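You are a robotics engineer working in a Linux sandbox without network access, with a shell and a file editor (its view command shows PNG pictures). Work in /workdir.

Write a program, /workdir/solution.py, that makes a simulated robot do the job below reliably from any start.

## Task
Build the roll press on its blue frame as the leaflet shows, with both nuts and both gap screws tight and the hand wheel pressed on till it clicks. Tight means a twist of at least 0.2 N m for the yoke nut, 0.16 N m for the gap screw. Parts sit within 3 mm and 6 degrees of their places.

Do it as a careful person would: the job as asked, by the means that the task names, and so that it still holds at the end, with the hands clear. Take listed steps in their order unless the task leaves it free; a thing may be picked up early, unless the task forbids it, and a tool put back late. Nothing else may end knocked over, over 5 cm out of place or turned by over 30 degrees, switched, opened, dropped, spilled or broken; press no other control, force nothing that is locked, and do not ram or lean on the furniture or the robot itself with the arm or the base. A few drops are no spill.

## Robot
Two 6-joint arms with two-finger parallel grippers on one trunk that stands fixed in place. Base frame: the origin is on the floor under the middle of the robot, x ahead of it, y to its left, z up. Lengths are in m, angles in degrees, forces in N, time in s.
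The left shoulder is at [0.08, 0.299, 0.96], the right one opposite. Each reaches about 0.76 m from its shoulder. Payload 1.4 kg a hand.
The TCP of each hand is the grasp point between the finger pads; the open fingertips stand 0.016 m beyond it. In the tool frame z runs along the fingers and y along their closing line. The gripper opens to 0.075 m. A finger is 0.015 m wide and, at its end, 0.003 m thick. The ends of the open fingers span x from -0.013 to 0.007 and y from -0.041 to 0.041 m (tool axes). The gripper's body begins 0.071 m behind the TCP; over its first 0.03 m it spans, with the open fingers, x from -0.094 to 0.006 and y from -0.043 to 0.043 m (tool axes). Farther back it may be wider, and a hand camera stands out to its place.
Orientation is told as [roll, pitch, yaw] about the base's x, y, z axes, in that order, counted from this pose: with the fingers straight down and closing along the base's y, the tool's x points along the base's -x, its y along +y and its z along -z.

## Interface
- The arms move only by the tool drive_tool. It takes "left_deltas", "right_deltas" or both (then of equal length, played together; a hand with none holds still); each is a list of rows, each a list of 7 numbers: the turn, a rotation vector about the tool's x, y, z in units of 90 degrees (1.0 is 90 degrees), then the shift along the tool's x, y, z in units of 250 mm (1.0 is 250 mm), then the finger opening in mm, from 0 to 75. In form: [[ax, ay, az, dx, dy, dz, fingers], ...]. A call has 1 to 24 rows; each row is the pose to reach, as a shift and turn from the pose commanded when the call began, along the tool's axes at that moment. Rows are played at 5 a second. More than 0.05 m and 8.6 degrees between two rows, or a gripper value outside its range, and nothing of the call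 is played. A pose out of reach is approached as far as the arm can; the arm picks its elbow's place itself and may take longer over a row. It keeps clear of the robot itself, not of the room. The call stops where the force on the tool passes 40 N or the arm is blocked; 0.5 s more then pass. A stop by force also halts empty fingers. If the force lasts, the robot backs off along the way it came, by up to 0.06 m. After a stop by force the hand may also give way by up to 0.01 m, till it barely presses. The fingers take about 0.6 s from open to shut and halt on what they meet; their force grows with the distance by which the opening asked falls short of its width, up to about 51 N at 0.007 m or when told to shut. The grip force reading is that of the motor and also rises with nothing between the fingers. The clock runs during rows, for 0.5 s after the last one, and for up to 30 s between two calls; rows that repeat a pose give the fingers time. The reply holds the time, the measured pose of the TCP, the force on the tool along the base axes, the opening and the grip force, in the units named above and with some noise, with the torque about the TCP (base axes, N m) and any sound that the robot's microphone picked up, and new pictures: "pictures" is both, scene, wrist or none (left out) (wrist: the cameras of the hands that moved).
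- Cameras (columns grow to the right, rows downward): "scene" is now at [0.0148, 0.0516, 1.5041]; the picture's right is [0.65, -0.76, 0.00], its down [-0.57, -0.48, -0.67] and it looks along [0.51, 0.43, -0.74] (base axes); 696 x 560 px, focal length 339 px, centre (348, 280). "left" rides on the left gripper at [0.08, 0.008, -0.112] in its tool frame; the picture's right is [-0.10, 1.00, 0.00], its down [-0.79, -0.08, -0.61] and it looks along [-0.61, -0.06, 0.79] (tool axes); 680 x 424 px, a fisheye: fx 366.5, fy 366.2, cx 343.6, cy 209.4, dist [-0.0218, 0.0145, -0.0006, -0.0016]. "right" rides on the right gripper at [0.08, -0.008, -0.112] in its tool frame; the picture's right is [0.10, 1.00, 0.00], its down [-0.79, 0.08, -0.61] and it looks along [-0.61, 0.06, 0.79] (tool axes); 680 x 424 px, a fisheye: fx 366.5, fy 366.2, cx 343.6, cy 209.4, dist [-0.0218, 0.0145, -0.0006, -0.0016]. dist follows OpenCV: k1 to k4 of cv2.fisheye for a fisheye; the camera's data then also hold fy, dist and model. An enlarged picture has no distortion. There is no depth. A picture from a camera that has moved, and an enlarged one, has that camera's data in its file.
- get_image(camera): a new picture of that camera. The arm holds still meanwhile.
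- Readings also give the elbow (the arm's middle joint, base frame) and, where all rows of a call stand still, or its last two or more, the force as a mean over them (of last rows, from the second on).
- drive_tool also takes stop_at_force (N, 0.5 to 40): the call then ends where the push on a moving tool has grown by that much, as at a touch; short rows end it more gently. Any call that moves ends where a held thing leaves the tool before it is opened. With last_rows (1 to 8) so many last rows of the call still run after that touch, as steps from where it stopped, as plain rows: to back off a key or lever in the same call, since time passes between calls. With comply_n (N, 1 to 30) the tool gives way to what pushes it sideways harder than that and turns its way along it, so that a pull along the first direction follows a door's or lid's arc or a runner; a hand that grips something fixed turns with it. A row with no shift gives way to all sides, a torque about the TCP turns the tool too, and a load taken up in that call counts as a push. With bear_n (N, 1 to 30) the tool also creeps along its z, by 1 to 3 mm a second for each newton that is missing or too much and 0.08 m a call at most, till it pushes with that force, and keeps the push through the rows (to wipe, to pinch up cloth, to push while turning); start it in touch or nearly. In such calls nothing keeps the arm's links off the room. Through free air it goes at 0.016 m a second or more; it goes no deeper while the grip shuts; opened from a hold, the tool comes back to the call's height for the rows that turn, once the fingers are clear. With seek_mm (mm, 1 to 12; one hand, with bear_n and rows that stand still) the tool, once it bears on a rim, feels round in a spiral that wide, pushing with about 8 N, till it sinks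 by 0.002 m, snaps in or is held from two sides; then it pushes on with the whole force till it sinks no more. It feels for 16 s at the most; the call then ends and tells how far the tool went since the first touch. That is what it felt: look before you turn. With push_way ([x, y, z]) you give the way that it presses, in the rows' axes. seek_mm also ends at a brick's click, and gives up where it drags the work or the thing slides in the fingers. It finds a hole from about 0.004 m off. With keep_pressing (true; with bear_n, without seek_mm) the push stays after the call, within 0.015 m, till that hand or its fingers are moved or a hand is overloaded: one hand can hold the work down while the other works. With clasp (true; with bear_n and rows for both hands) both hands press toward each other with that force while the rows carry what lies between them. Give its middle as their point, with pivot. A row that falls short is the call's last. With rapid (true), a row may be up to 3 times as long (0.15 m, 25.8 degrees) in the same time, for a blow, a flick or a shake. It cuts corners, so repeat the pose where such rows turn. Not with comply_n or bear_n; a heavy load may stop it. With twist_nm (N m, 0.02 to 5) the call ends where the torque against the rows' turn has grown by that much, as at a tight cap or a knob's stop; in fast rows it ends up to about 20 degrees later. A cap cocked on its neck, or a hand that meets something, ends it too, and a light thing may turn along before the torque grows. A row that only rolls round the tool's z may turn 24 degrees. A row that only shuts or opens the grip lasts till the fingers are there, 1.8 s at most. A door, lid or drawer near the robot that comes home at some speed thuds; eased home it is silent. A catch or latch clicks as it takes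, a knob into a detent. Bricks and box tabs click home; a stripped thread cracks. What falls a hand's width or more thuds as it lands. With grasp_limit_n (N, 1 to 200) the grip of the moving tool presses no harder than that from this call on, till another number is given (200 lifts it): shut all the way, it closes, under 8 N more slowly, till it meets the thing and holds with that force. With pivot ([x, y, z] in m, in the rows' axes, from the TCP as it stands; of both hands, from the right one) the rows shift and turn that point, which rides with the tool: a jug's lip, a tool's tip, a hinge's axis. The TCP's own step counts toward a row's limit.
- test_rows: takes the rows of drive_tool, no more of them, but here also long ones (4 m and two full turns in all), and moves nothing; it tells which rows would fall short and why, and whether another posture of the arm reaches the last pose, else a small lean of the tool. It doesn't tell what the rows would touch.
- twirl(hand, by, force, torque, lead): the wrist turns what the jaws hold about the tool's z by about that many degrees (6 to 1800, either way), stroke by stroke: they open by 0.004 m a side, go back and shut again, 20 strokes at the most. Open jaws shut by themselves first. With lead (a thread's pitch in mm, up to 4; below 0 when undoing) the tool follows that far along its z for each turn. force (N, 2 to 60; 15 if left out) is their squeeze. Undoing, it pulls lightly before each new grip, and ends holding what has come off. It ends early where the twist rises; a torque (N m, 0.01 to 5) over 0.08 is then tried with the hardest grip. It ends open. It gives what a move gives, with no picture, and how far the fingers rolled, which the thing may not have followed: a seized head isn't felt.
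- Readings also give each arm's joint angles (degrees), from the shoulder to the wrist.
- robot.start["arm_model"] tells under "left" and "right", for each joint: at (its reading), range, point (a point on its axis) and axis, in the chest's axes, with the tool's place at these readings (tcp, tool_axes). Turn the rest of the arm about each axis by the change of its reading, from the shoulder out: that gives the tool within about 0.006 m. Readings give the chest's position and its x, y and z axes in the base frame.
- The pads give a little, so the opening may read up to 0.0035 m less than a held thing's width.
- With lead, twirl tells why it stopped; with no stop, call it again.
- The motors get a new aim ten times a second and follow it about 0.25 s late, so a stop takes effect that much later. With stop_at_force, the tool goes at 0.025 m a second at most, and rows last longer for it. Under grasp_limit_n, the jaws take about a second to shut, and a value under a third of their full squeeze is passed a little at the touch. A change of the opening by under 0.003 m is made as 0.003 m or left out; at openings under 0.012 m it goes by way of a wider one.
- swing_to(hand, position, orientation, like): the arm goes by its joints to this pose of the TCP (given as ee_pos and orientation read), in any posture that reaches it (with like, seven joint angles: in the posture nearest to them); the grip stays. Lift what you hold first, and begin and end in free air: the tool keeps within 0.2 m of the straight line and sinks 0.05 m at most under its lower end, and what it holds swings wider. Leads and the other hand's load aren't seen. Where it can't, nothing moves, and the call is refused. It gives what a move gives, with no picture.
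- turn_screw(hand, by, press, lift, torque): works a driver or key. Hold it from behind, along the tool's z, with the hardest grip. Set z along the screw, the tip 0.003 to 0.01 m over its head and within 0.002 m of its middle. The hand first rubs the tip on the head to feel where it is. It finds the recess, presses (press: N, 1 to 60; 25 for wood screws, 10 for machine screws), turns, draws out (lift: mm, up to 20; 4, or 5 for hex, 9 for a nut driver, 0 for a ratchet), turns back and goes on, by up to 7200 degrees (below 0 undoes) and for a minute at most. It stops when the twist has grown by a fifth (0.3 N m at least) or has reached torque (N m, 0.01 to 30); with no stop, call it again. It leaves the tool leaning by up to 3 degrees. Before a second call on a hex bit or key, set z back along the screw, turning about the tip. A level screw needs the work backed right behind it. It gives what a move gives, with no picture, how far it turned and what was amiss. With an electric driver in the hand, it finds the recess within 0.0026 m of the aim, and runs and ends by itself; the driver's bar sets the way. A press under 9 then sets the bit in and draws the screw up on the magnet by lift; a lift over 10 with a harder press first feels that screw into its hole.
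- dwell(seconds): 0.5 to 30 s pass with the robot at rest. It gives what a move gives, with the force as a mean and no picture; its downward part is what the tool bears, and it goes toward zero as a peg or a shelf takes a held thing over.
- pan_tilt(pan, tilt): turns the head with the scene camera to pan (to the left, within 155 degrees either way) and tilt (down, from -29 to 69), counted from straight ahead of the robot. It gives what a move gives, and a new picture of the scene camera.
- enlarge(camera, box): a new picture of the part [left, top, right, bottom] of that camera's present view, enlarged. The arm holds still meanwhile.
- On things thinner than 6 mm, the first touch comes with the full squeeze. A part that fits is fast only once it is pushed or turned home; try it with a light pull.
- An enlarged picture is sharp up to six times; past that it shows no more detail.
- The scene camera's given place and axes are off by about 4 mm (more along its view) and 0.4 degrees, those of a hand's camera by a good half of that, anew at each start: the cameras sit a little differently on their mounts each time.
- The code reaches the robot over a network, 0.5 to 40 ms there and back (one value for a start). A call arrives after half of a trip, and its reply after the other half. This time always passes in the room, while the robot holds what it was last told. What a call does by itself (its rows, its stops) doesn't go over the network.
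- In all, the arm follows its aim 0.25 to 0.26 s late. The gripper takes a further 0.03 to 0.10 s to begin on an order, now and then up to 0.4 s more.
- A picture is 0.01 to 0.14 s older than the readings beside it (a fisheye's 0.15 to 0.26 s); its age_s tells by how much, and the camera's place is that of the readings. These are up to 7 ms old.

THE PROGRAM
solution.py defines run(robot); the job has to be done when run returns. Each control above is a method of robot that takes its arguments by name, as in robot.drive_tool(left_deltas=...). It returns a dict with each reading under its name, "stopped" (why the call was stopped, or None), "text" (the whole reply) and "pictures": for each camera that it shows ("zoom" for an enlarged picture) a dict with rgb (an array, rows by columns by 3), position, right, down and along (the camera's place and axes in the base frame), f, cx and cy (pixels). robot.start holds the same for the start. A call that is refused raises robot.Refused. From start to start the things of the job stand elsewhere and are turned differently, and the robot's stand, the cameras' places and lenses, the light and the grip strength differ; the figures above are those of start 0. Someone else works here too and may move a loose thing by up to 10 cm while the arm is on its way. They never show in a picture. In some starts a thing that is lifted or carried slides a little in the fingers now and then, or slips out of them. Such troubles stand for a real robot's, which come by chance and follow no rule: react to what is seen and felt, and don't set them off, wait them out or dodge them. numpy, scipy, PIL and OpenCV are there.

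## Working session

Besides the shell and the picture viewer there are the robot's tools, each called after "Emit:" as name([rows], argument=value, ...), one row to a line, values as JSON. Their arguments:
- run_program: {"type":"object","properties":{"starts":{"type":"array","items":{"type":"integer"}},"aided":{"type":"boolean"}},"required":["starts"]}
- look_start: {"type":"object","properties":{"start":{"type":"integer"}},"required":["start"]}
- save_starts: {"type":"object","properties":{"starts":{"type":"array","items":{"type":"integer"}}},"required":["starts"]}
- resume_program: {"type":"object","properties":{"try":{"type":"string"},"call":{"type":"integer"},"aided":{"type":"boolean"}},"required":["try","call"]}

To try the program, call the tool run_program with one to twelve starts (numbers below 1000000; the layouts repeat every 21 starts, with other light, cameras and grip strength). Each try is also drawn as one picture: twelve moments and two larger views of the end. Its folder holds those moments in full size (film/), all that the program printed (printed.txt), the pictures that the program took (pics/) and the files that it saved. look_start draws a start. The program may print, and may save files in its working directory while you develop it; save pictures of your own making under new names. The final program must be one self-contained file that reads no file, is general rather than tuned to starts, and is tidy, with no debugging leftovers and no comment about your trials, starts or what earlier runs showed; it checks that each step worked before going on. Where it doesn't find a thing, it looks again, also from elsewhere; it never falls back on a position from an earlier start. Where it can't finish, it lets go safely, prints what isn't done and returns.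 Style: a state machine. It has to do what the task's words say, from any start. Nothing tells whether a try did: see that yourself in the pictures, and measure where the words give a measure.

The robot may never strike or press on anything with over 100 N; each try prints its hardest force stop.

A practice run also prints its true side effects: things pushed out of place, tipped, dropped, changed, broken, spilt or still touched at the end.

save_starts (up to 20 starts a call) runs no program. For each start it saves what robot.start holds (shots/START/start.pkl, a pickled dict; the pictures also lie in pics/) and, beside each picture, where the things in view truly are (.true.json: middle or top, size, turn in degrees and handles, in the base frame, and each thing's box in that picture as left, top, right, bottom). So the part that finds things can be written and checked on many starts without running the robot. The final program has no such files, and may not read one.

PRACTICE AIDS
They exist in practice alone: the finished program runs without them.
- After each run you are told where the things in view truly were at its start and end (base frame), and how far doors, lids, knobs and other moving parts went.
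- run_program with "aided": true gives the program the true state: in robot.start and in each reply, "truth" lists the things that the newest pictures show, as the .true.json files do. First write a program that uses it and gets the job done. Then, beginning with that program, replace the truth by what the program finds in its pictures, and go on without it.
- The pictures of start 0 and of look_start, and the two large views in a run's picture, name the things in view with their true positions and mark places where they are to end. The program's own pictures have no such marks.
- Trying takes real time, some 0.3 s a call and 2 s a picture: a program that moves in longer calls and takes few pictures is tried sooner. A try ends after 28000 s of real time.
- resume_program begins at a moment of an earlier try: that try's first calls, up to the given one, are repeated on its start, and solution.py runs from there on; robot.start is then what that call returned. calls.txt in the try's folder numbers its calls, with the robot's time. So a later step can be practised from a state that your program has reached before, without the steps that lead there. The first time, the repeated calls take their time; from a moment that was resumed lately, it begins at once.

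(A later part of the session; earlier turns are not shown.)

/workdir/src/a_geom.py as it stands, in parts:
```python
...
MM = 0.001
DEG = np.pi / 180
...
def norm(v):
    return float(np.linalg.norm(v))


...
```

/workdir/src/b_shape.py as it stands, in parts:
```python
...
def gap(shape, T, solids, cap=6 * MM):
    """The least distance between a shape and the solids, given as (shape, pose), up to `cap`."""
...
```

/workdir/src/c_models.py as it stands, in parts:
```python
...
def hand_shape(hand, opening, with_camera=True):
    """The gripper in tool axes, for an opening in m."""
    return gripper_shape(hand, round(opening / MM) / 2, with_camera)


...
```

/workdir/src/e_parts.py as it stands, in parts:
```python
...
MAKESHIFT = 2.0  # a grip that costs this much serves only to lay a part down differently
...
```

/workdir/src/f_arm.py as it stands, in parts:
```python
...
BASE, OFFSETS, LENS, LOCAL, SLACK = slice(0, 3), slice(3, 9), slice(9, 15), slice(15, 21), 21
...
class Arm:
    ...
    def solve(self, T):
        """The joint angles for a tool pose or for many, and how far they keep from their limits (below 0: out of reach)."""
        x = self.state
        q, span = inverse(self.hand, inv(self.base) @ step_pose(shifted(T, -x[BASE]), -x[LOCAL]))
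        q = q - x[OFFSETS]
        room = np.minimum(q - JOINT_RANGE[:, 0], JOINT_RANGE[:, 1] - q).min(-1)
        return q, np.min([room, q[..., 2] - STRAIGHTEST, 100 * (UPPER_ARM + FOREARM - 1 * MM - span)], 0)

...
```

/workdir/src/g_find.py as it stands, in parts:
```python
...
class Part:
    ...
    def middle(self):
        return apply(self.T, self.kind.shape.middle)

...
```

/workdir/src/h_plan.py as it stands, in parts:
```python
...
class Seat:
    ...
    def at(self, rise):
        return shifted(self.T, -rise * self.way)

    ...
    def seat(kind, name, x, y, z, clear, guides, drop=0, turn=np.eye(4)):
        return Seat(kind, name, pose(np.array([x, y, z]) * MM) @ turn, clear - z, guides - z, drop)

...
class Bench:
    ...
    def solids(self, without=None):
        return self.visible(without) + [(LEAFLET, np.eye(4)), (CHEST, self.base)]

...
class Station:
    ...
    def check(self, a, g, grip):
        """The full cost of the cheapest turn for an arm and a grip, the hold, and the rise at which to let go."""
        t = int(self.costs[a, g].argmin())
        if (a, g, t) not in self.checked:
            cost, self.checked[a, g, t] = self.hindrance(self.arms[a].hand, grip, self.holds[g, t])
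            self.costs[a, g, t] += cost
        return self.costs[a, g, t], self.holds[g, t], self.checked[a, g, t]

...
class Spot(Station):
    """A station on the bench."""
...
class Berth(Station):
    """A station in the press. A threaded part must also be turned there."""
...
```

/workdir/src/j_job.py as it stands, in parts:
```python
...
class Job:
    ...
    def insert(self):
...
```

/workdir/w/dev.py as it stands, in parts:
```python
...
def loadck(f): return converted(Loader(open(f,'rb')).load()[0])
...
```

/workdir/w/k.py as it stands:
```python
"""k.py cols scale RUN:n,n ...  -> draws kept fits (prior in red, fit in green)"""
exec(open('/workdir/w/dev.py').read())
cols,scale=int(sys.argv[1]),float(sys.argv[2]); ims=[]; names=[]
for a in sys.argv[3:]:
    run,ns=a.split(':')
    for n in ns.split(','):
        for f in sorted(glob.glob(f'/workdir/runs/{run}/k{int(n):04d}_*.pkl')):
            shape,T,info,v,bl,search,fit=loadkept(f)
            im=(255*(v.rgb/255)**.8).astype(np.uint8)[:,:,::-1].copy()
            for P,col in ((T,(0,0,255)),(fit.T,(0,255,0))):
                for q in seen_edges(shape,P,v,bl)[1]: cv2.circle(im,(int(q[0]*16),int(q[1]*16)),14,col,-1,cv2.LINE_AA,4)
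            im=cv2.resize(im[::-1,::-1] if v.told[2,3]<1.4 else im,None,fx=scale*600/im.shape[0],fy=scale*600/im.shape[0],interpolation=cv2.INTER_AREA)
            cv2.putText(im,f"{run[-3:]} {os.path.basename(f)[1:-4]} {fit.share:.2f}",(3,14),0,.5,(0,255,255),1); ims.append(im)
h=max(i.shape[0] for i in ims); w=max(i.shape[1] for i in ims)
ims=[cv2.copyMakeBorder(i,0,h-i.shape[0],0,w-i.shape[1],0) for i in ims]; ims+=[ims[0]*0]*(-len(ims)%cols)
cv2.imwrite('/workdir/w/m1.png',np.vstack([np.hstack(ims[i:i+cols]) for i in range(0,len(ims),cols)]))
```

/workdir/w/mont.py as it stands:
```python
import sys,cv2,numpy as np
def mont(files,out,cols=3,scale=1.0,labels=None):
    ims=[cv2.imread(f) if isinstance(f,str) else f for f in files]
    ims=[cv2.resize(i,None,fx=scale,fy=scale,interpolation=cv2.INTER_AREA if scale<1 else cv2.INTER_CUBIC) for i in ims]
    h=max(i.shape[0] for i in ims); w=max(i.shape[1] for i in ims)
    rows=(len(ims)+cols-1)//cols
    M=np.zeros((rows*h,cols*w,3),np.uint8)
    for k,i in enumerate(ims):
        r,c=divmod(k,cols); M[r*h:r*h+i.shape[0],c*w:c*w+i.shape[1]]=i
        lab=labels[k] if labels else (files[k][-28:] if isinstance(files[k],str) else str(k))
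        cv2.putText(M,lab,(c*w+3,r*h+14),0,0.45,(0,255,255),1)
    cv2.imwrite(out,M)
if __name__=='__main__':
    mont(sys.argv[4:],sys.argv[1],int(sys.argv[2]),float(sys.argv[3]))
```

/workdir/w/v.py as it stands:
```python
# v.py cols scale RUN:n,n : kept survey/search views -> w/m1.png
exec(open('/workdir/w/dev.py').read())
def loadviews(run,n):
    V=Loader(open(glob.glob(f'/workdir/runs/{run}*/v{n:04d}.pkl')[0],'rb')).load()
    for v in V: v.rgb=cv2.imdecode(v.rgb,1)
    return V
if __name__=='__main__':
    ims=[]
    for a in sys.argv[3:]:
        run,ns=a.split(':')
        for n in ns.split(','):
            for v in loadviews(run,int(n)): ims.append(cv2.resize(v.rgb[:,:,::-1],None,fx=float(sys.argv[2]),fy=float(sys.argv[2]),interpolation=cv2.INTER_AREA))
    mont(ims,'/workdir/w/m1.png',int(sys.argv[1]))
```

```bash
cd /workdir && awk -F'[][ ]' '$2>=845 && $2<=905' runs/043_start213/notes.txt | sed -E 's/ +/ /g; s/\[ /[/g; s/ \]/]/g' | cut -c1-170 | head -50; echo; awk -F'[][ ]' '$2>=55 && $2<=140' runs/043_start239/notes.txt | sed -E 's/ +/ /g; s/\[ /[/g; s/ \]/]/g' | grep -vE 'locate|settled' | cut -c1-220 | head -60
```

```text
[862 1808s] settled 10 8.11 [9.3 6.1 4.3 1.52 -2.51 -1.2]
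[862 1808s] TROUBLE the fingers do not get round the gap screw
[862 1808s] == recover right gap screw
[862 1808s] == survey right gap screw
[872 1814s] stock 4 of 4 [] []
[872 1814s] == choose right gap screw
[872 1814s] plan right gap screw right (1.0, [('r', 44)], 0) [0.64 0.05 -0.77] [0.52 0.38 -0.77] 0.0
[872 1814s] == pick right gap screw
[875 1825s] locate 0.9 [-3.69 -6.94 0.98 -0.34 0.06 -0.71] chi 5.2
[875 1825s] part gap screw 0.9 [-2.85 -4.93 0.3 -0.28 0.06 -0.59]
[880 1831s] locate 0.78 [-1.75 -1.95 -0.61 -0.44 0.23 -0.06] chi 1.7
[880 1831s] part gap screw 0.78 [-1.41 -1.37 -0.23 -0.37 0.2 -0.02]
[900 1853s] settled 10 8.36 [9.74 4.63 5.9 1.21 -2.55 -1.59]
[900 1853s] TROUBLE the fingers do not get round the gap screw
[900 1853s] == recover right gap screw
[900 1853s] == survey right gap screw

[56 130s] part half bearing 0.79 [0.06 -1.05 -0.09 -0.02 0.01 -0.5]
[59 134s] part half bearing 0.82 [0.47 -0.68 -0.03 -0.05 -0.07 -0.05]
[60 135s] width 38.1 39.4
[61 137s] == carry right lower half bearing
[62 141s] STOPPED drive_tool stopped in row 13 (left hand): the held thing left the tool; the commanded pose is now the measured one
[62 141s] TROUBLE a part slipped out of the fingers
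[62 141s] == recover right lower half bearing
[62 141s] == survey right lower half bearing
[73 149s] stock 15 of 15 [1. 0.] [('half b', [-172, -87], 0.78)]
[73 149s] == choose right lower half bearing
[73 149s] plan right lower half bearing spare (7.5, [('l', 637), ('l', 31)], 53) [-0.02 -0.26 -0.97] [0.18 -0.18 -0.97] 0.0
[73 149s] == pick right lower half bearing
[77 189s] part half bearing 0.8 [-1.25 1.44 -0.15 -0.06 -0.04 0.62]
[80 192s] part half bearing 0.76 [-0.16 -0.14 -0.04 -0.02 0.04 -0.43]
[81 194s] width 38.1 39.4
[82 196s] == carry right lower half bearing
[83 200s] == lay_down right lower half bearing
[85 201s] held 0.82 105 [-1.26 0.82 0.86 -0.38 0.11 0.13]
[89 208s] == choose right lower half bearing
[89 208s] plan right lower half bearing right (0.7, [('l', 29)], 0) [-0.12 -0.12 -0.98] [0.17 0. -0.98] 15.0
[89 208s] == pick right lower half bearing
[92 214s] part half bearing 0.93 [0.45 -0.12 -0.08 0.04 0.02 -0.12]
[95 217s] part half bearing 0.92 [0.22 0.22 0.05 0.08 0.02 -0.12]
[96 218s] width 24.6 25.0
[97 220s] == carry right lower half bearing
[102 229s] held 0.82 113 [-0.17 1.24 -0.03 0.25 0.03 0.24]
[102 229s] == insert right lower half bearing
[109 236s] dive [-0.1 0.27 68.8 0.78 1.03 0.1] 5.55 [-0.63 -0.36 -0.8]
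[109 236s] == lower right lower half bearing
[110 240s] lowered [0.28 -0.35 14.58 -0.03 0.05 -0.31] 15.0 [-0. 0.28 -1.4]
[110 240s] == release right lower half bearing
[112 244s] == inspect right lower half bearing
[114 245s] check right lower half bearing 0.64 49 [-0.05 0. -0.36 -0.09 0.02 -0.11] 0.61 0.55
[114 245s] == complete right lower half bearing
[114 245s] == choose lower roll
[114 245s] plan lower roll lower (0.3, [('l', 3)], 6) [-0.02 0.36 -0.93] [0. -0.34 -0.94] 0.0
[114 245s] == pick lower roll
[118 254s] part lower roll 0.08 [3.16 -2.89 0.58 0.06 1.25 -1.11]
[118 254s] TROUBLE the lower roll is not where it was seen
[118 254s] == recover lower roll
[118 254s] == survey lower roll
[127 258s] stock 13 of 14 [1.] []
[127 258s] == choose lower roll
[127 258s] == search lower roll
[133 298s] stock 14 of 14 [0.5 0.] [('lower ', [-181, 463], 0.46)]
[133 298s] == choose lower roll
[133 298s] plan lower roll lower (0.5, [('l', 2)], 10) [-0.01 0.19 -0.98] [0.4 -0.17 -0.9] 0.0
[133 298s] == pick lower roll
[138 339s] part lower roll 0.07 [-0.17 0.08 -0.08 -0. -8.79 -1.28]
[138 339s] TROUBLE the lower roll is not where it was seen
[138 339s] == recover lower roll
[138 339s] == survey lower roll
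```

```bash
cd /workdir && grep -E 'stock' runs/043_start239/notes.txt | cut -c1-200 | head -8; awk -F'[][ ]' '$2>=830 && $2<=862' runs/043_start213/notes.txt | sed -E 's/ +/ /g; s/\[ /[/g; s/ \]/]/g' | cut -c1-170 | tail -12; ls runs/043_start239/v00[0-3]*.pkl; python3 w/v.py 4 0.6 043_start239:21,133; cp w/m1.png w/m2.png; python3 w/k.py 3 1 043_start239:118 043_start213:875,880
```

```text
[12 4s] stock 14 of 16 [] [('yoke n', [-52, -237], 0.91), ('half b', [-42, 194], 0.89), ('yoke n', [-2, -277], 0.88), ('yoke', [111, 192], 0.84), ('feed t', [117, -261], 0.83), ('half b', [-119, 117],
[26 58s] stock 16 of 16 [0.5 0. ] [('upper ', [-110, 284], 0.52), ('lower ', [-181, 463], 0.45)]
[73 149s] stock 15 of 15 [1. 0.] [('half b', [-172, -87], 0.78)]
[127 258s] stock 13 of 14 [1.] []
[133 298s] stock 14 of 14 [0.5 0. ] [('lower ', [-181, 463], 0.46)]
[147 343s] stock 13 of 14 [1.] []
[153 384s] stock 14 of 14 [0.5 0. ] [('lower ', [-181, 463], 0.45)]
[166 429s] stock 13 of 14 [1.] []
[832 1764s] == complete left gap screw
[832 1764s] == choose right gap screw
[832 1764s] plan right gap screw right (0.6, [('r', 43)], 2) [0.57 0.05 -0.82] [0.43 0.38 -0.82] 0.0
[832 1764s] == pick right gap screw
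[837 1779s] locate 0.88 [-4.11 -7.92 1.18 -0.26 0.01 -0.96] chi 6.6
[837 1779s] part gap screw 0.88 [-3.14 -5.65 0.37 -0.21 0.02 -0.81]
[842 1785s] locate 0.82 [-0.44 1.48 -0.83 -0.45 0.18 -0.06] chi 1.6
[842 1785s] part gap screw 0.82 [-0.44 1.13 -0.31 -0.38 0.15 -0.09]
[862 1808s] settled 10 8.11 [9.3 6.1 4.3 1.52 -2.51 -1.2]
[862 1808s] TROUBLE the fingers do not get round the gap screw
[862 1808s] == recover right gap screw
[862 1808s] == survey right gap screw
runs/043_start239/v0012.pkl
runs/043_start239/v0024.pklTraceback (most recent call last):
  File "/workdir/w/v.py", line 12, in <module>
    for v in loadviews(run,int(n)): ims.append(cv2.resize(v.rgb[:,:,::-1],None,fx=float(sys.argv[2]),fy=float(sys.argv[2]),interpolation=cv2.INTER_AREA))
             ~~~~~~~~~^^^^^^^^^^^^
  File "/workdir/w/v.py", line 4, in loadviews
    V=Loader(open(glob.glob(f'/workdir/runs/{run}*/v{n:04d}.pkl')[0],'rb')).load()
                  ~~~~~~~~~~~~~~~~~~~~~~~~~~~~~~~~~~~~~~~~~~~~~~~^^^
IndexError: list index out of range
```

```bash
cd /workdir && ls runs/043_start239/v*.pkl | head -8 | xargs -n1 basename | tr '\n' ' '; python3 w/v.py 3 0.8 043_start239:24; cp w/m1.png w/m2.png; python3 w/k.py 3 1 043_start239:118 043_start213:875,880; python3 - <<'EOF'
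import sys; sys.path.insert(0,'/workdir/w')
from mont import mont
mont(['/workdir/w/m2.png','/workdir/w/m1.png'],'/workdir/w/m3.png',1)
EOF
cat w/t50.py; python3 w/t50.py 043_start213 842 862 | cut -c1-200 | head -24
```

```text
v0012.pkl v0024.pkl v0073.pkl v0127.pkl v0131.pkl v0147.pkl v0151.pkl v0166.pkl exec(open('/workdir/w/dev.py').read())
L=pickle.load(open(f'/workdir/runs/{sys.argv[1]}/log.pkl','rb'))
a,b=int(sys.argv[2]),int(sys.argv[3])
for e in L:
    if a<=e['n']<=b and e['tag']=='follow':
        r=e['route']; 
        print(e['n'],len(r),'want',((r[-1]-r[0])/DEG).round(2),'got',((e['angles']-r[0])/DEG).round(2),'F',e['wrench'][:3].round(0))
    if e['n']==a and e['tag']=='follow': print('q',e['q']/DEG, 'trims',e['trims']/DEG)
844 2 want [ 0.91  0.   -0.74 -3.24 -1.81  3.67] got [ 0.   -0.02 -0.01 -0.28 -0.14  0.37] F [ 1. -0. -0.]
846 2 want [ 0.89  0.   -0.71 -2.96 -1.66  3.29] got [ 0.07  0.02 -0.32 -0.08 -0.28  0.04] F [-0. -0.  0.]
848 2 want [ 0.8   0.   -0.53 -2.67 -1.39  3.23] got [ 0.37 -0.   -0.37 -0.15 -0.01  0.49] F [-0.  0. -0.]
850 2 want [ 0.    0.    0.   -2.81 -2.54  2.58] got [ 0.   -0.   -0.07 -0.03 -0.64 -0.03] F [0. 0. 0.]
852 2 want [ 0.    0.    0.   -2.67 -1.89  2.62] got [ 0.   -0.01 -0.01 -0.   -0.34  0.15] F [-0.  0. -0.]
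854 2 want [ 0.    0.    0.   -2.64 -1.54  2.48] got [ 0.   -0.02 -0.01 -0.33 -0.02  0.06] F [-0.  0.  0.]
856 2 want [ 0.    0.    0.   -2.26 -1.49  2.42] got [-0.03  0.01  0.01 -0.01 -0.08  0.07] F [-0.  1.  0.]
858 2 want [ 0.    0.    0.   -2.29 -1.49  2.34] got [-0.18  0.03 -0.05  0.01 -0.14 -0.21] F [-0.  1. -0.]
860 2 want [ 0.48  0.    0.   -2.24 -0.49  2.68] got [ 0.14 -0.03  0.06 -0.11  0.97  0.2 ] F [-1.  1. -0.]
862 2 want [ 0.38  0.    0.   -2.19 -1.34  2.47] got [ 0.02  0.01 -0.04 -0.01  0.   -0.03] F [-0.  0. -0.]
```

View /workdir/w/m3.png

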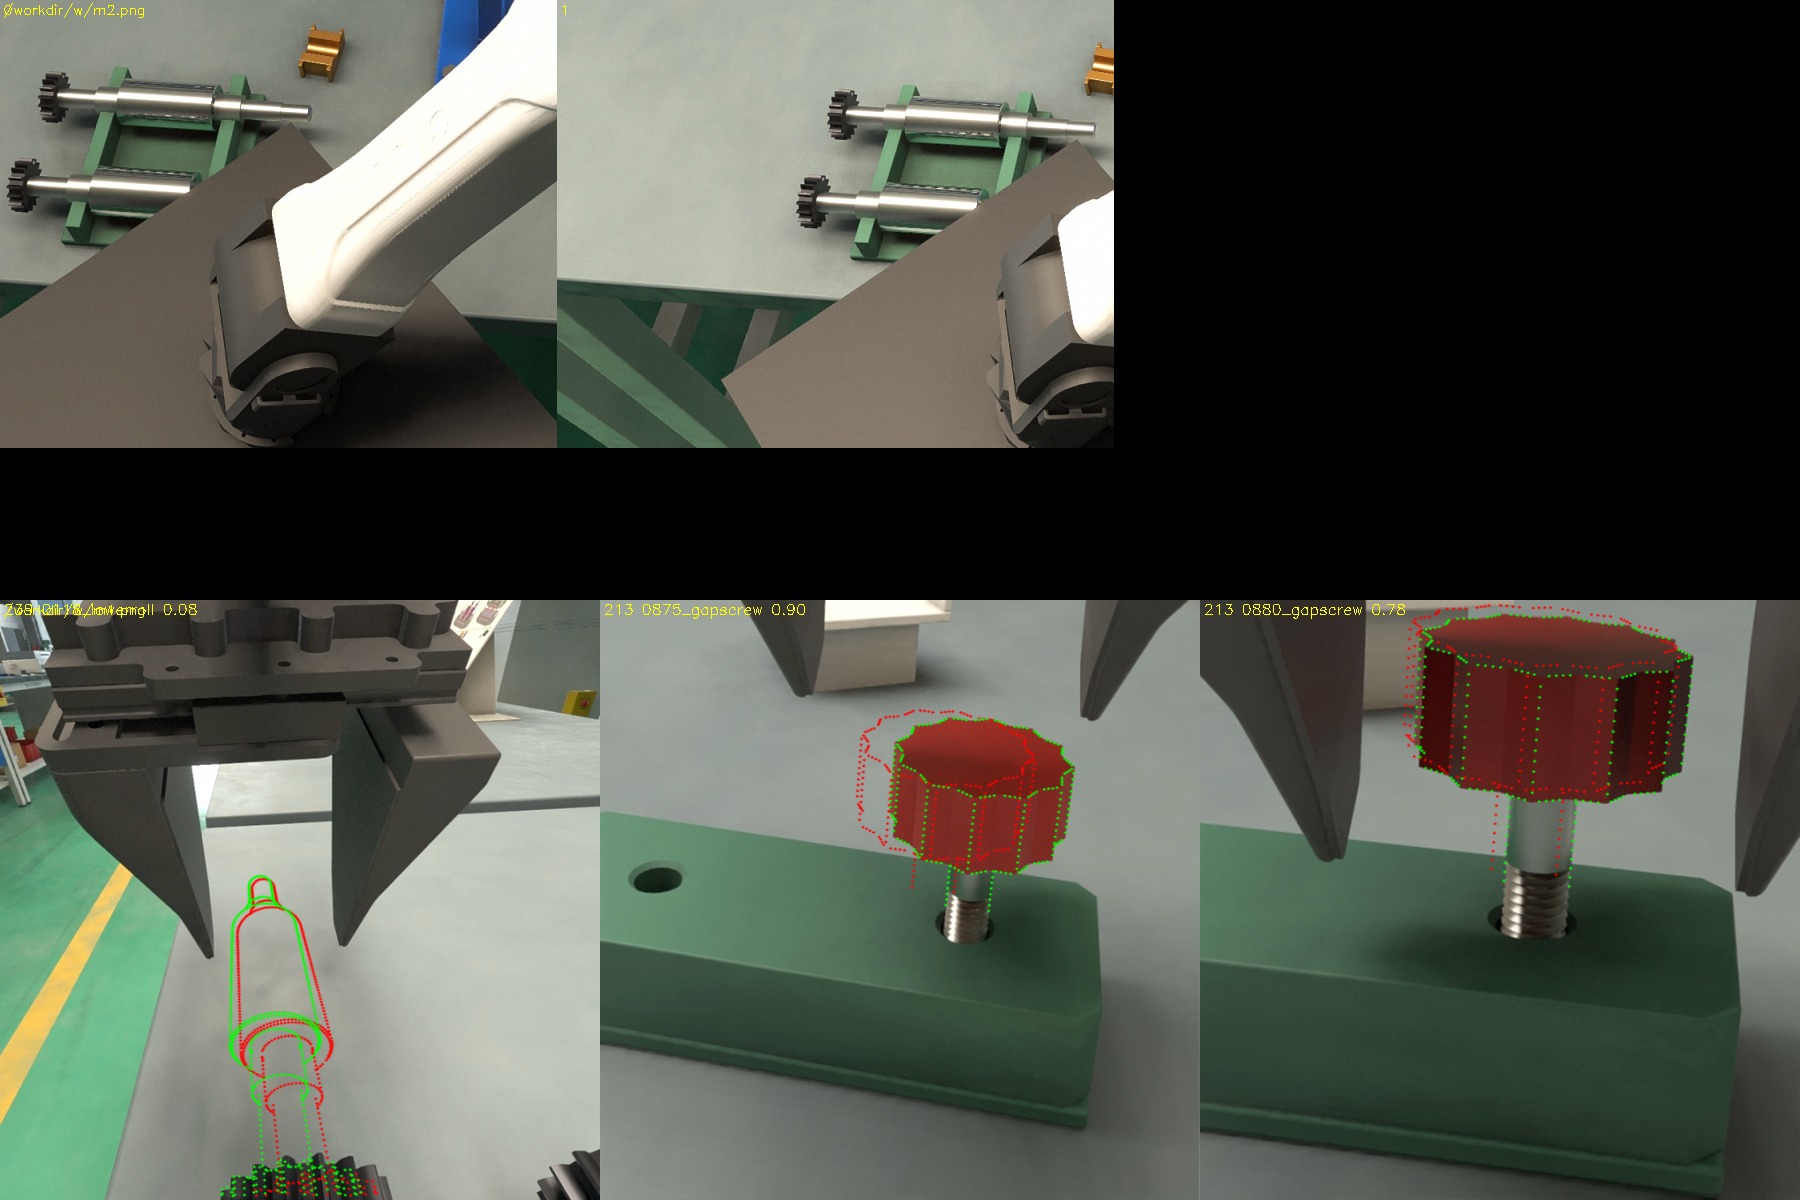

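```bash
cd /workdir && cat src/e_arm.py; python3 - <<'EOF'
import pickle,numpy as np
np.set_printoptions(precision=1,suppress=True,linewidth=170)
L=pickle.load(open('/workdir/runs/043_start213/log.pkl','rb'))
for e in L:
    if e['n'] in (833,834,835,838,839,840,844,846,862) and e['tag']=='follow': print(e['n'],np.degrees(e['q']),np.degrees(e['route'][-1]),np.degrees(e['trims']).round(1).tolist(),np.degrees(e['state'][3:9]))
EOF
sed -n '839,846p' runs/043_start213/calls.txt | cut -c1-330
```

```text
# ---------------------------------------------------------------- arm geometry

SIDE = {"left": 1, "right": -1}
JOINT_RANGE = np.array([[-148, 173], [-88, 118], [2, 175], [-88, 88], [2, 178], [-118, 118]]) * DEG
UPPER_ARM, FOREARM, FOREARM_BEND = 0.264, float(np.hypot(0.245, 0.06)), float(np.arctan2(0.06, 0.245))
TOOL_LEVEL = np.array([[0, 0, 1.0], [0, 1, 0], [-1, 0, 0]])
TOOL_DOWN = np.diag([-1.0, 1, -1])


def shoulder(hand):
    return np.array([0.06, 0.3 * SIDE[hand], 0.96])


def links(hand, q):
    """The frames of the six joints and of the tool, and the joints' axes."""
    s = SIDE[hand]
    chain = [(shoulder(hand), -s * EZ, q[0]), ((0.02, 0, 0), EY, q[1]), ((0, 0, 0.264), EY, q[2] - np.pi / 2),
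             ((0.245, 0, 0.06), EY, q[3]), ((0.074, 0, 0), s * EZ, q[4] - np.pi / 2), ((0, 0, 0), -s * EX, q[5])]
    T, frames, axes = np.eye(4), [], []
    for p, axis, angle in chain:
        T = T @ pose(p, rot(axis * angle))
        frames.append(T)
        axes.append(T[:3, :3] @ axis)
    return frames + [T @ pose((0.1663, 0, -0.044), TOOL_LEVEL)], np.array(axes)


def forward(hand, q):
    return links(hand, q)[0][-1]


def jacobian(hand, q):
    frames, axes = links(hand, q)
    arms = frames[-1][:3, 3] - np.array([f[:3, 3] for f in frames[:-1]])
    return np.hstack([np.cross(axes, arms), axes]).T


def inverse(hand, T):
    """The joint angles for a tool pose or for many, and the distance from shoulder to wrist that each takes."""
    s = SIDE[hand]
    x, y, z = np.moveaxis(T[..., :3, :] @ (-0.044, 0, -0.1663, 1) - shoulder(hand), -1, 0)
    swing = np.arctan2(y, x)
    M = np.moveaxis(T[..., :3, :3] @ TOOL_LEVEL.T, (-2, -1), (0, 1))
    ahead, aside = M[0] * np.cos(swing) + M[1] * np.sin(swing), M[1] * np.cos(swing) - M[0] * np.sin(swing)
    pitch = np.arctan2(-M[2, 0], ahead[0])
    u, v = np.hypot(x, y) - 0.02 - 0.074 * np.cos(pitch), z + 0.074 * np.sin(pitch)
    span = np.hypot(u, v)
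    inner = np.arccos(np.clip((UPPER_ARM ** 2 + FOREARM ** 2 - span ** 2) / (2 * UPPER_ARM * FOREARM), -1, 1))
    lift = np.arctan2(u, v) - np.arccos(np.clip((UPPER_ARM ** 2 + span ** 2 - FOREARM ** 2) / (2 * UPPER_ARM * span), -1, 1))
    elbow = np.pi - inner + FOREARM_BEND
    q = [-s * swing, lift, elbow, pitch - lift - elbow + np.pi / 2,
         np.pi / 2 + s * np.arcsin(np.clip(aside[0], -1, 1)), -s * np.arctan2(-aside[2], aside[1])]
    return np.stack(q, -1), span


def tool_axes(tilt, bearing):
    """Fingers leaning by `tilt` from straight down toward the direction `bearing`, closing level."""
    return rot(bearing * EZ) @ rot(-tilt * EY) @ TOOL_DOWN


def read_pose(reply, hand):
    R = Rotation.from_euler("xyz", reply[hand + "_orientation"], degrees=True).as_matrix()
    return pose(reply[hand + "_ee_pos"], R @ TOOL_DOWN)


def told_orientation(T):
    return Rotation.from_matrix(T[:3, :3] @ TOOL_DOWN).as_euler("xyz", degrees=True).tolist()


def read_joints(reply, hand):
    """The motor angles, sharpened by the finer readings of the tool's and the elbow's place."""
    told = np.delete(reply[hand + "_joint angles"], 2) * DEG
    T, q = read_pose(reply, hand), told.copy()
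    for _ in range(2):
        frames, axes = links(hand, q)
        elbow = np.zeros((3, 6))
        for j in range(2):
            elbow[:, j] = np.cross(axes[j], frames[2][:3, 3] - frames[j][:3, 3])
        J = jacobian(hand, q)
        A = np.vstack([J[:3] / (0.07 * MM), J[3:] / (0.04 * DEG), elbow / (0.4 * MM), np.eye(6) / (0.04 * DEG)])
        b = np.r_[(T[:3, 3] - frames[-1][:3, 3]) / (0.07 * MM), rotvec(T[:3, :3] @ frames[-1][:3, :3].T) / (0.04 * DEG),
                  (reply[hand + "_elbow"] - frames[2][:3, 3]) / (0.4 * MM), (told - q) / (0.04 * DEG)]
        q = q + np.linalg.lstsq(A, b, rcond=None)[0]
    return q
834 [-77.9   9.6  95.3  60.4  90.4  -0.1] [-78.  10.  95.  60.  90.   0.] [[0.1, -0.4, 0.5, -0.4, 0.5, 0.0], [-0.0, -0.5, 0.1, -0.4, -0.1, -0.3]] [-0.5  0.3  0.2  0.9  0.2 -1.3]
839 [-17.1  37.1  92.   16.8  78.2 -16. ] [-16.3  36.5  92.8  12.9  76.1 -12.8] [[0.0, 0.3, -0.7, -0.0, -0.0, -0.1], [-0.2, -0.1, -0.6, 0.4, -0.6, 0.0]] [ 0.7  0.9 -0.5  4.2  2.1 -4.6]
844 [-16.9  41.1  96.2   9.   77.7 -16. ] [-16.   41.1  95.4   6.   76.  -12.7] [[0.2, 0.3, -0.8, -0.0, -0.0, 0.1], [-0.0, -0.3, -0.5, 0.2, -0.9, 0.0]] [ 0.7  0.9 -0.5  4.2  2.1 -4.6]
846 [-16.7  41.1  95.8   8.9  77.4 -16. ] [-16.   41.1  95.4   6.   76.1 -12.7] [[0.5, 0.3, -0.8, -0.0, -0.0, 0.4], [-0.0, -0.3, -0.8, -0.1, -1.1, 0.0]] [ 0.7  0.9 -0.5  4.2  2.1 -4.6]
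862 [-16.4  41.1  95.3   8.3  77.2 -15.3] [-16.2  41.1  95.4   6.1  75.8 -12.8] [[1.1, 0.3, -0.8, -0.0, -0.0, 1.2], [-0.0, -0.3, -1.1, -1.2, -1.2, 0.0]] [ 0.7  0.9 -0.5  4.2  2.1 -4.6]
839 1782.1 s dwell
840 1784.2 s drive_tool
841 1785.3 s dwell
842 1785.3 s enlarge
843 1786.8 s drive_tool
844 1787.8 s dwell
845 1789.0 s drive_tool
846 1790.0 s dwell
```

```bash
cd /workdir && cat > w/t71.py <<'EOF'
import pickle,numpy as np,sys
np.set_printoptions(precision=1,suppress=True,linewidth=170)
L=pickle.load(open(f'/workdir/runs/{sys.argv[1]}/log.pkl','rb')); a,b=int(sys.argv[3]),int(sys.argv[4]); last=None
for e in L:
    if e['tag']=='follow' and e['hand']==sys.argv[2] and a<=e['n']<=b:
        d=np.degrees(e['route'][-1]-e['angles'])
        if last is None or np.abs(d-last).max()>float(sys.argv[5]): print(e['n'],len(e['route']),np.degrees(e['q']),d); last=d
EOF
python3 w/t71.py 043_start213 right 0 862 1.6 | tail -20; grep -E 'SHORT|STOPPED' runs/043_start213/notes.txt | cut -c1-200 | tail; grep -cE 'SHORT' runs/043_*/notes.txt
```

```text
31 27 [28.9 40.5 55.9 74.2 88.9 -1.2] [-0.3 -0.7  0.9 -0.9  0.8 -0.6]
38 16 [39.8 46.7 55.3 63.1 98.4 48. ] [ 0.  -0.1 -1.   0.7 -0.1  0.3]
94 2 [ 27.6  53.8  46.8  47.3 101.   28.4] [-0.  -0.3  0.7 -0.2 -0.  -0. ]
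97 4 [ 27.9  53.5  53.7  41.4 101.4  28.8] [-0.2 -0.1 -1.   0.5 -0.  -0.3]
117 9 [ 27.4  54.1  46.2  47.4 101.3  28.8] [-0.  -0.7  1.5 -0.3  0.1 -0.3]
201 25 [ 30.7  17.  126.5   8.  107.   41.2] [-0.3  0.3 -0.2 -0.1 -0.3 -0.2]
227 9 [ 27.3  55.9  58.3  34.3 101.4  29.2] [ 0.  -0.6  1.5 -1.5 -0.1 -0.1]
229 8 [ 27.2  54.2  42.8  50.7 101.3  29. ] [ 0.  -0.2 -0.5  0.9 -0.   0.1]
533 20 [ 36.9  52.6  72.    4.5 147.9  43.1] [-0.2 -0.3  0.3 -0.8 -0.3  0.2]
610 20 [ 36.1  53.   72.8   1.4 147.   42.6] [ 0.7 -0.   0.1  1.   0.6  0.7]
687 2 [ 31.2  55.1  49.   24.7  65.9 -15.4] [ 0.  -0.5  1.  -0.6  0.  -0. ]
714 2 [ 31.1  56.1  48.   25.5  65.5 -15.7] [ 0.   0.9 -0.6  0.3  0.1  0. ]
729 4 [ 41.7  64.4  31.9  42.2 116.7  33.1] [ -0.1   3.2 -11.8   3.9   0.6  -0.1]
732 38 [-80.6   9.2  87.9  65.   94.4   0.1] [-1.4  0.8  7.1 -5.  -4.4 -0.1]
836 21 [-15.5  37.2  93.1  16.6  78.7 -15.3] [ 0.1 -0.3 -0.6 -3.8 -2.2  3.3]
860 2 [-16.4  41.1  95.4   8.3  77.2 -15.2] [ 0.3  0.  -0.1 -2.1 -1.5  2.5]
runs/043_start212/notes.txt:0
runs/043_start213/notes.txt:0
runs/043_start214/notes.txt:0
runs/043_start215/notes.txt:0
runs/043_start216/notes.txt:0
runs/043_start217/notes.txt:0
runs/043_start219/notes.txt:0
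runs/043_start220/notes.txt:0
runs/043_start221/notes.txt:0
runs/043_start227/notes.txt:0
runs/043_start231/notes.txt:0
runs/043_start239/notes.txt:0
```

```bash
cd /workdir && python3 - <<'EOF'
import pickle,numpy as np
np.set_printoptions(precision=1,suppress=True,linewidth=170)
L=pickle.load(open('/workdir/runs/043_start213/log.pkl','rb'))
for e in L:
    if 722<=e['n']<=732 and e['tag']=='follow':
        print(e['n'],np.degrees(e['q']),e['wrench'][:3]); 
        if e['n']==729: print(np.degrees(e['route']))
EOF
awk -F'[][ ]' '$2>=715 && $2<=735' runs/043_start213/notes.txt | sed -E 's/ +/ /g; s/\[ /[/g; s/ \]/]/g' | cut -c1-170 | head -30; sed -n '722,732p' runs/043_start213/calls.txt | cut -c1-200; grep -E 'winding' runs/043_start213/notes.txt | cut -c1-120
```

```text
723 [ 31.2  56.6  47.8  26.2  65.6 -17. ] [ 0.8 -0.4  0.1]
726 [ 41.7  63.   35.   35.7 117.3  33. ] [-0.9 -1.  -0.9]
729 [ 41.7  64.4  31.9  42.2 116.7  33.1] [-11.7 -10.5  -3.4]
[[ 41.4  63.2  34.7  35.9 117.3  33. ]
 [ 41.4  63.8  31.4  38.4 117.3  33. ]
 [ 41.4  65.   27.2  41.5 117.3  33. ]
 [ 41.4  67.6  20.1  46.  117.3  33. ]]
732 [-80.6   9.2  87.9  65.   94.4   0.1] [ 0.   0.2 -0.1]
[716 1373s] locate 0.45 [-0.23 0.01 -0.19 -0.01 0.02 0.02] chi 0.8
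[716 1373s] dive [-0.41 0.84 15.37 -0.53 1.41 0.] 0.742 [-2.54 -1.23 -0.09]
[719 1376s] locate 0.62 [0.17 0.08 0.04 0.02 -0.02 0.] chi 0.2
[720 1378s] settled 1 0.83 [-0.39 -0.3 -2.01 0.95 -0.43 -1.96]
[722 1379s] locate 0.63 [0.3 0.08 0.02 0.02 -0.02 -0.] chi 0.4
[725 1381s] locate 0.53 [0.07 0.14 0.1 0.01 0.01 0.] chi 0.2
[725 1381s] dive [-1.5 -1.93 9.44 -1.61 1.39 0.] 6.675 [-0.7 -0.98 -0.64]
[725 1381s] == start_thread left gap screw
[725 1381s] first stroke 60
[729 1390s] == reach_knob left gap screw
[729 1390s] winding left [0.87 0. -0.5] [0. 0. 4.] -65.0 35.0
722 1378.7 s enlarge
723 1380.4 s drive_tool
724 1381.4 s dwell
725 1381.5 s enlarge
726 1385.8 s drive_tool
727 1387.3 s drive_tool
728 1389.3 s drive_tool
729 1390.3 s dwell
730 1396.6 s drive_tool
731 1401.1 s drive_tool
732 1402.1 s dwell
[399 617s] winding left [ 0.77  0.   -0.64] [0. 0. 7.] -80.0 30.0
[520 950s] winding right [ 0.94  0.   -0.34] [0. 0. 4.] -30.0 75.0
[729 1390s] winding left [ 0.87  0.   -0.5 ] [0. 0. 4.] -65.0 35.0
```

```bash
cd /workdir && cat > w/t72.py <<'EOF'
import pickle,numpy as np,sys,glob
np.set_printoptions(precision=1,suppress=True,linewidth=170)
for d in sorted(glob.glob(f'/workdir/runs/{sys.argv[1]}*')):
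    L=[e for e in pickle.load(open(d+'/log.pkl','rb')) if e['tag']=='follow']
    j3=[(round(float(np.degrees(e['q'][2])),1),round(float(np.degrees(e['route'][:,2].min())),1),e['n']) for e in L]
    bad=[(e['n'],e['hand'][0],np.degrees(e['route'][-1]-e['angles']).round(1).tolist(),round(float(np.degrees(e['q'][2])))) for e in L if np.abs(np.degrees(e['route'][-1]-e['angles'])).max()>2.5 and np.abs(e['push']).max()==0 and np.linalg.norm(e['wrench'][:3]+[0,0,e['weight']])<30]
    print(d[-3:],'minJ3',min(j3),'min planned',min(j3,key=lambda t:t[1]),len(bad),bad[:2])
EOF
python3 w/t72.py 043 | cut -c1-230; python3 w/t72.py 038 | cut -c1-230
```

```text
212 minJ3 (26.6, 25.7, 519) min planned (26.6, 25.7, 519) 2 [(709, 'l', [-0.3, -0.2, 0.2, 1.3, -1.3, -3.1], 76), (816, 'r', [0.1, 0.2, -0.0, 0.7, 1.5, 2.6], 59)]
213 minJ3 (26.5, 26.4, 399) min planned (31.9, 20.1, 729) 76 [(729, 'r', [-0.1, 3.2, -11.8, 3.9, 0.6, -0.1], 32), (732, 'r', [-1.4, 0.8, 7.1, -5.0, -4.4, -0.1], 88)]
214 minJ3 (16.1, 18.0, 763) min planned (19.7, 16.1, 765) 33 [(244, 'l', [-0.4, 1.8, -4.2, 1.9, 0.0, -0.1], 35), (248, 'l', [0.0, 1.4, -3.7, 1.2, 0.1, -0.0], 39)]
215 minJ3 (19.2, 14.5, 846) min planned (19.2, 14.5, 846) 2 [(846, 'r', [-0.0, 2.8, -4.7, 2.8, 0.0, 0.0], 19), (915, 'r', [0.1, 0.4, -0.9, 1.9, 0.9, 2.5], 56)]
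216 minJ3 (19.3, 13.8, 854) min planned (19.3, 13.8, 854) 7 [(304, 'l', [-0.0, 0.4, -9.5, 0.9, -0.1, -0.1], 35), (399, 'l', [1.1, 0.5, -0.6, 1.9, -2.6, -0.2], 83)]
217 minJ3 (20.2, 14.4, 810) min planned (20.2, 14.4, 810) 2 [(285, 'l', [0.0, 0.7, -3.3, 1.7, 0.0, 0.1], 26), (810, 'r', [0.0, 3.8, -5.9, 3.0, 0.0, 0.1], 20)]
219 minJ3 (24.6, 24.2, 455) min planned (25.6, 14.1, 688) 2 [(688, 'r', [-0.0, 3.2, -11.6, 5.5, 0.3, -0.1], 26), (761, 'l', [-0.4, -0.3, -0.2, 2.6, -0.6, -1.4], 83)]
220 minJ3 (23.1, 24.0, 483) min planned (68.1, 23.1, 484) 0 []
221 minJ3 (25.5, 27.5, 379) min planned (26.0, 24.5, 753) 0 []
227 minJ3 (27.8, 26.8, 809) min planned (27.8, 26.8, 809) 0 []
231 minJ3 (39.5, 39.8, 947) min planned (48.8, 31.9, 865) 1 [(815, 'l', [-0.5, 0.2, -0.3, 0.6, 0.8, -3.0], 79)]
239 minJ3 (61.9, 33.8, 207) min planned (115.3, 33.5, 136) 0 []
201 minJ3 (31.3, 32.5, 294) min planned (95.1, 31.3, 296) 32 [(340, 'r', [-0.2, 0.7, -2.8, 1.8, 0.3, -1.0], 41), (437, 'r', [-0.0, -0.8, 1.8, -2.9, -0.1, 0.1], 50)]
202 minJ3 (28.0, 27.5, 418) min planned (28.0, 27.5, 418) 45 [(732, 'r', [0.0, 0.4, 0.8, 3.3, -0.3, -0.8], 58), (736, 'r', [-0.0, 0.7, 0.9, 2.7, 0.3, -0.0], 64)]
203 minJ3 (32.3, 31.7, 836) min planned (32.3, 31.7, 836) 0 []
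204 minJ3 (23.0, 24.9, 351) min planned (32.1, 23.0, 352) 1 [(108, 'l', [-0.2, 0.9, -2.5, 0.9, 0.1, 0.1], 49)]
205 minJ3 (18.0, 19.3, 307) min planned (18.3, 13.8, 334) 24 [(291, 'r', [-0.0, 3.1, -4.1, 2.5, -0.2, -0.1], 19), (294, 'r', [0.0, 1.6, -6.1, 4.4, -0.4, -0.3], 26)]
206 minJ3 (32.1, 33.9, 366) min planned (45.1, 31.8, 161) 1 [(427, 'l', [-87.4, -54.5, 54.4, -4.8, 58.0, 67.7], 41)]
207 minJ3 (19.5, 23.7, 943) min planned (41.5, 23.3, 814) 3 [(277, 'l', [-0.1, 1.0, -3.0, 1.4, -0.0, -0.2], 49), (940, 'r', [0.0, -0.2, 3.0, -2.1, 0.0, 0.1], 32)]
208 minJ3 (29.2, 28.0, 598) min planned (29.2, 28.0, 598) 5 [(210, 'l', [-0.0, -1.6, 2.5, -1.3, -0.3, 0.1], 31), (350, 'r', [-0.0, -1.0, 2.9, -1.3, 0.4, 0.1], 46)]
209 minJ3 (31.2, 31.3, 467) min planned (50.5, 31.2, 468) 0 []
210 minJ3 (37.9, 34.6, 425) min planned (98.9, 31.8, 359) 0 []
211 minJ3 (21.3, 26.6, 446) min planned (104.7, 21.4, 447) 73 [(82, 'r', [0.6, 0.9, -2.7, 1.5, 0.6, 0.2], 44), (217, 'l', [0.0, 0.5, -2.9, 0.1, 0.0, -0.1], 35)]
218 minJ3 (44.1, 34.3, 129) min planned (95.5, 33.7, 132) 0 []
```

```bash
cd /workdir && cat > w/t73.py <<'EOF'
exec(open('/workdir/w/dev.py').read())
import time
for run,n in (('043_start214',1021),('043_start227',887),('043_start216',1064)):
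    job=loadck(f'runs/{run}/c{n:04d}_choose.ck'); seat=job.seats[0]; kind=seat.kind
    parts=[p for p in job.bench.parts if p.kind is kind]
    print(run,seat.name,[p.middle()/MM for p in parts])
    for a in job.arms: print('  ',a.hand,'base',a.state[BASE]/MM,'off',a.state[OFFSETS]/DEG)
    goal=Berth(job.arms,seat,job.bench.solids(),kind.holds)
    for ai,a in enumerate(job.arms):
        ok=[];reach=[]
        for g,grip in enumerate(kind.grips):
            if grip.cost<MAKESHIFT and np.isfinite(goal.costs[ai,g].min()):
                reach.append(g)
                for _ in range(2):
                    c=goal.check(ai,g,grip)
                if np.isfinite(c[0]): ok.append((g,round(float(c[0]),1)))
        print('  ',a.hand,'reachable',len(reach),'ok',ok[:8],len(ok))
        if seat.name.startswith('rear'):
            for g,grip in enumerate(kind.grips):
                if abs(grip.pad[0]-2.3*MM)<1e-6:
                    T=seat.at(seat.drop/2)@grip.T; T2=seat.at(seat.approach)@grip.T
                    tilt=np.degrees(np.arccos(-T[2,2]))
                    if round(tilt) in (48,50,51,52,53,55): print('      tilt',round(tilt),'J3',a.solve(T)[0][2]/DEG//1,a.solve(T2)[0][2]/DEG//1,'room',round(a.solve(T)[1]/DEG,1),'gap',round(gap(hand_shape(a.hand,grip.loose),seat.at(seat.drop)@grip.T,job.bench.solids())/MM,2))
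    for p in parts:
        s=Spot(job.arms,kind,p.T,job.bench.solids(p),kind.holds)
        print('   part reach',[int(np.isfinite(s.costs[ai].min(-1)).sum()) for ai in range(len(job.arms))])
EOF
export OMP_NUM_THREADS=1; python3 w/t73.py
```

```text
043_start214 rear feed table [array([ 120.99, -193.81,   18.4 ]), array([  -3.39, -208.37,   18.4 ])]
   left base [-15.6    1.23  -3.88] off [ 0.03  0.94 -1.47 -2.94 -0.44  1.61]
   right base [-0.74 -1.84 -2.38] off [ 0.3   0.9  -0.61 -0.2   1.41  0.51]
   left reachable 24 ok [] 0
      tilt 48 J3 15.0 15.0 room -54.3 gap 0.67
      tilt 50 J3 15.0 15.0 room -14.6 gap 0.5
      tilt 51 J3 24.0 15.0 room -3.8 gap 0.47
      tilt 52 J3 31.0 15.0 room 2.8 gap 0.21
      tilt 53 J3 36.0 25.0 room 7.3 gap -0.77
      tilt 55 J3 42.0 36.0 room 14.1 gap -2.77
   right reachable 26 ok [] 0
      tilt 48 J3 14.0 14.0 room -27.9 gap 0.67
      tilt 50 J3 26.0 14.0 room -2.1 gap 0.5
      tilt 51 J3 32.0 14.0 room 3.6 gap 0.47
      tilt 52 J3 36.0 26.0 room 7.8 gap 0.21
      tilt 53 J3 40.0 32.0 room 11.3 gap -0.77
      tilt 55 J3 45.0 40.0 room 17.0 gap -2.77
   part reach [0, 26]
   part reach [0, 67]
043_start227 rear feed table [array([  85.72, -185.45,   18.4 ]), array([  54.34, -353.55,   18.4 ])]
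   left base [-22.84   0.18  -6.19] off [ 0.63  0.2  -0.55 -2.97  2.86  0.33]
   right base [ 2.51 -4.98 -3.41] off [-0.01  0.7  -0.15  1.85 -1.32  2.32]
   left reachable 26 ok [] 0
      tilt 48 J3 14.0 14.0 room -29.2 gap 0.67
      tilt 50 J3 26.0 14.0 room -2.4 gap 0.5
      tilt 51 J3 32.0 14.0 room 3.4 gap 0.47
      tilt 52 J3 36.0 26.0 room 7.7 gap 0.21
      tilt 53 J3 40.0 32.0 room 11.3 gap -0.77
      tilt 55 J3 45.0 40.0 room 17.1 gap -2.77
   right reachable 29 ok [] 0
      tilt 48 J3 18.0 13.0 room -10.6 gap 0.67
      tilt 50 J3 33.0 14.0 room 4.3 gap 0.5
      tilt 51 J3 37.0 27.0 room 8.3 gap 0.47
      tilt 52 J3 40.0 32.0 room 11.7 gap 0.21
      tilt 53 J3 43.0 37.0 room 14.7 gap -0.77
      tilt 55 J3 48.0 43.0 room 19.8 gap -2.77
   part reach [0, 41]
   part reach [0, 58]
043_start216 front feed table [array([ 177.19, -246.67,   18.4 ])]
   left base [ 16.79  -5.06 -19.2 ] off [ 0.19  1.89 -2.81  9.01  2.1  -1.13]
   right base [-5.94 -3.13 -5.75] off [ 0.39  0.61 -0.02 -0.69  0.95 -1.03]
   left reachable 131 ok [(26, 2.5), (27, 0.4), (28, 0.5), (29, 0.8), (30, 1.1), (31, 1.5), (32, 2.0), (33, 2.5)] 64
   right reachable 104 ok [(26, 2.5), (27, 0.4), (28, 0.5), (29, 0.8), (30, 1.1), (31, 1.5), (32, 2.0), (33, 2.5)] 63
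   part reach [0, 7]
```

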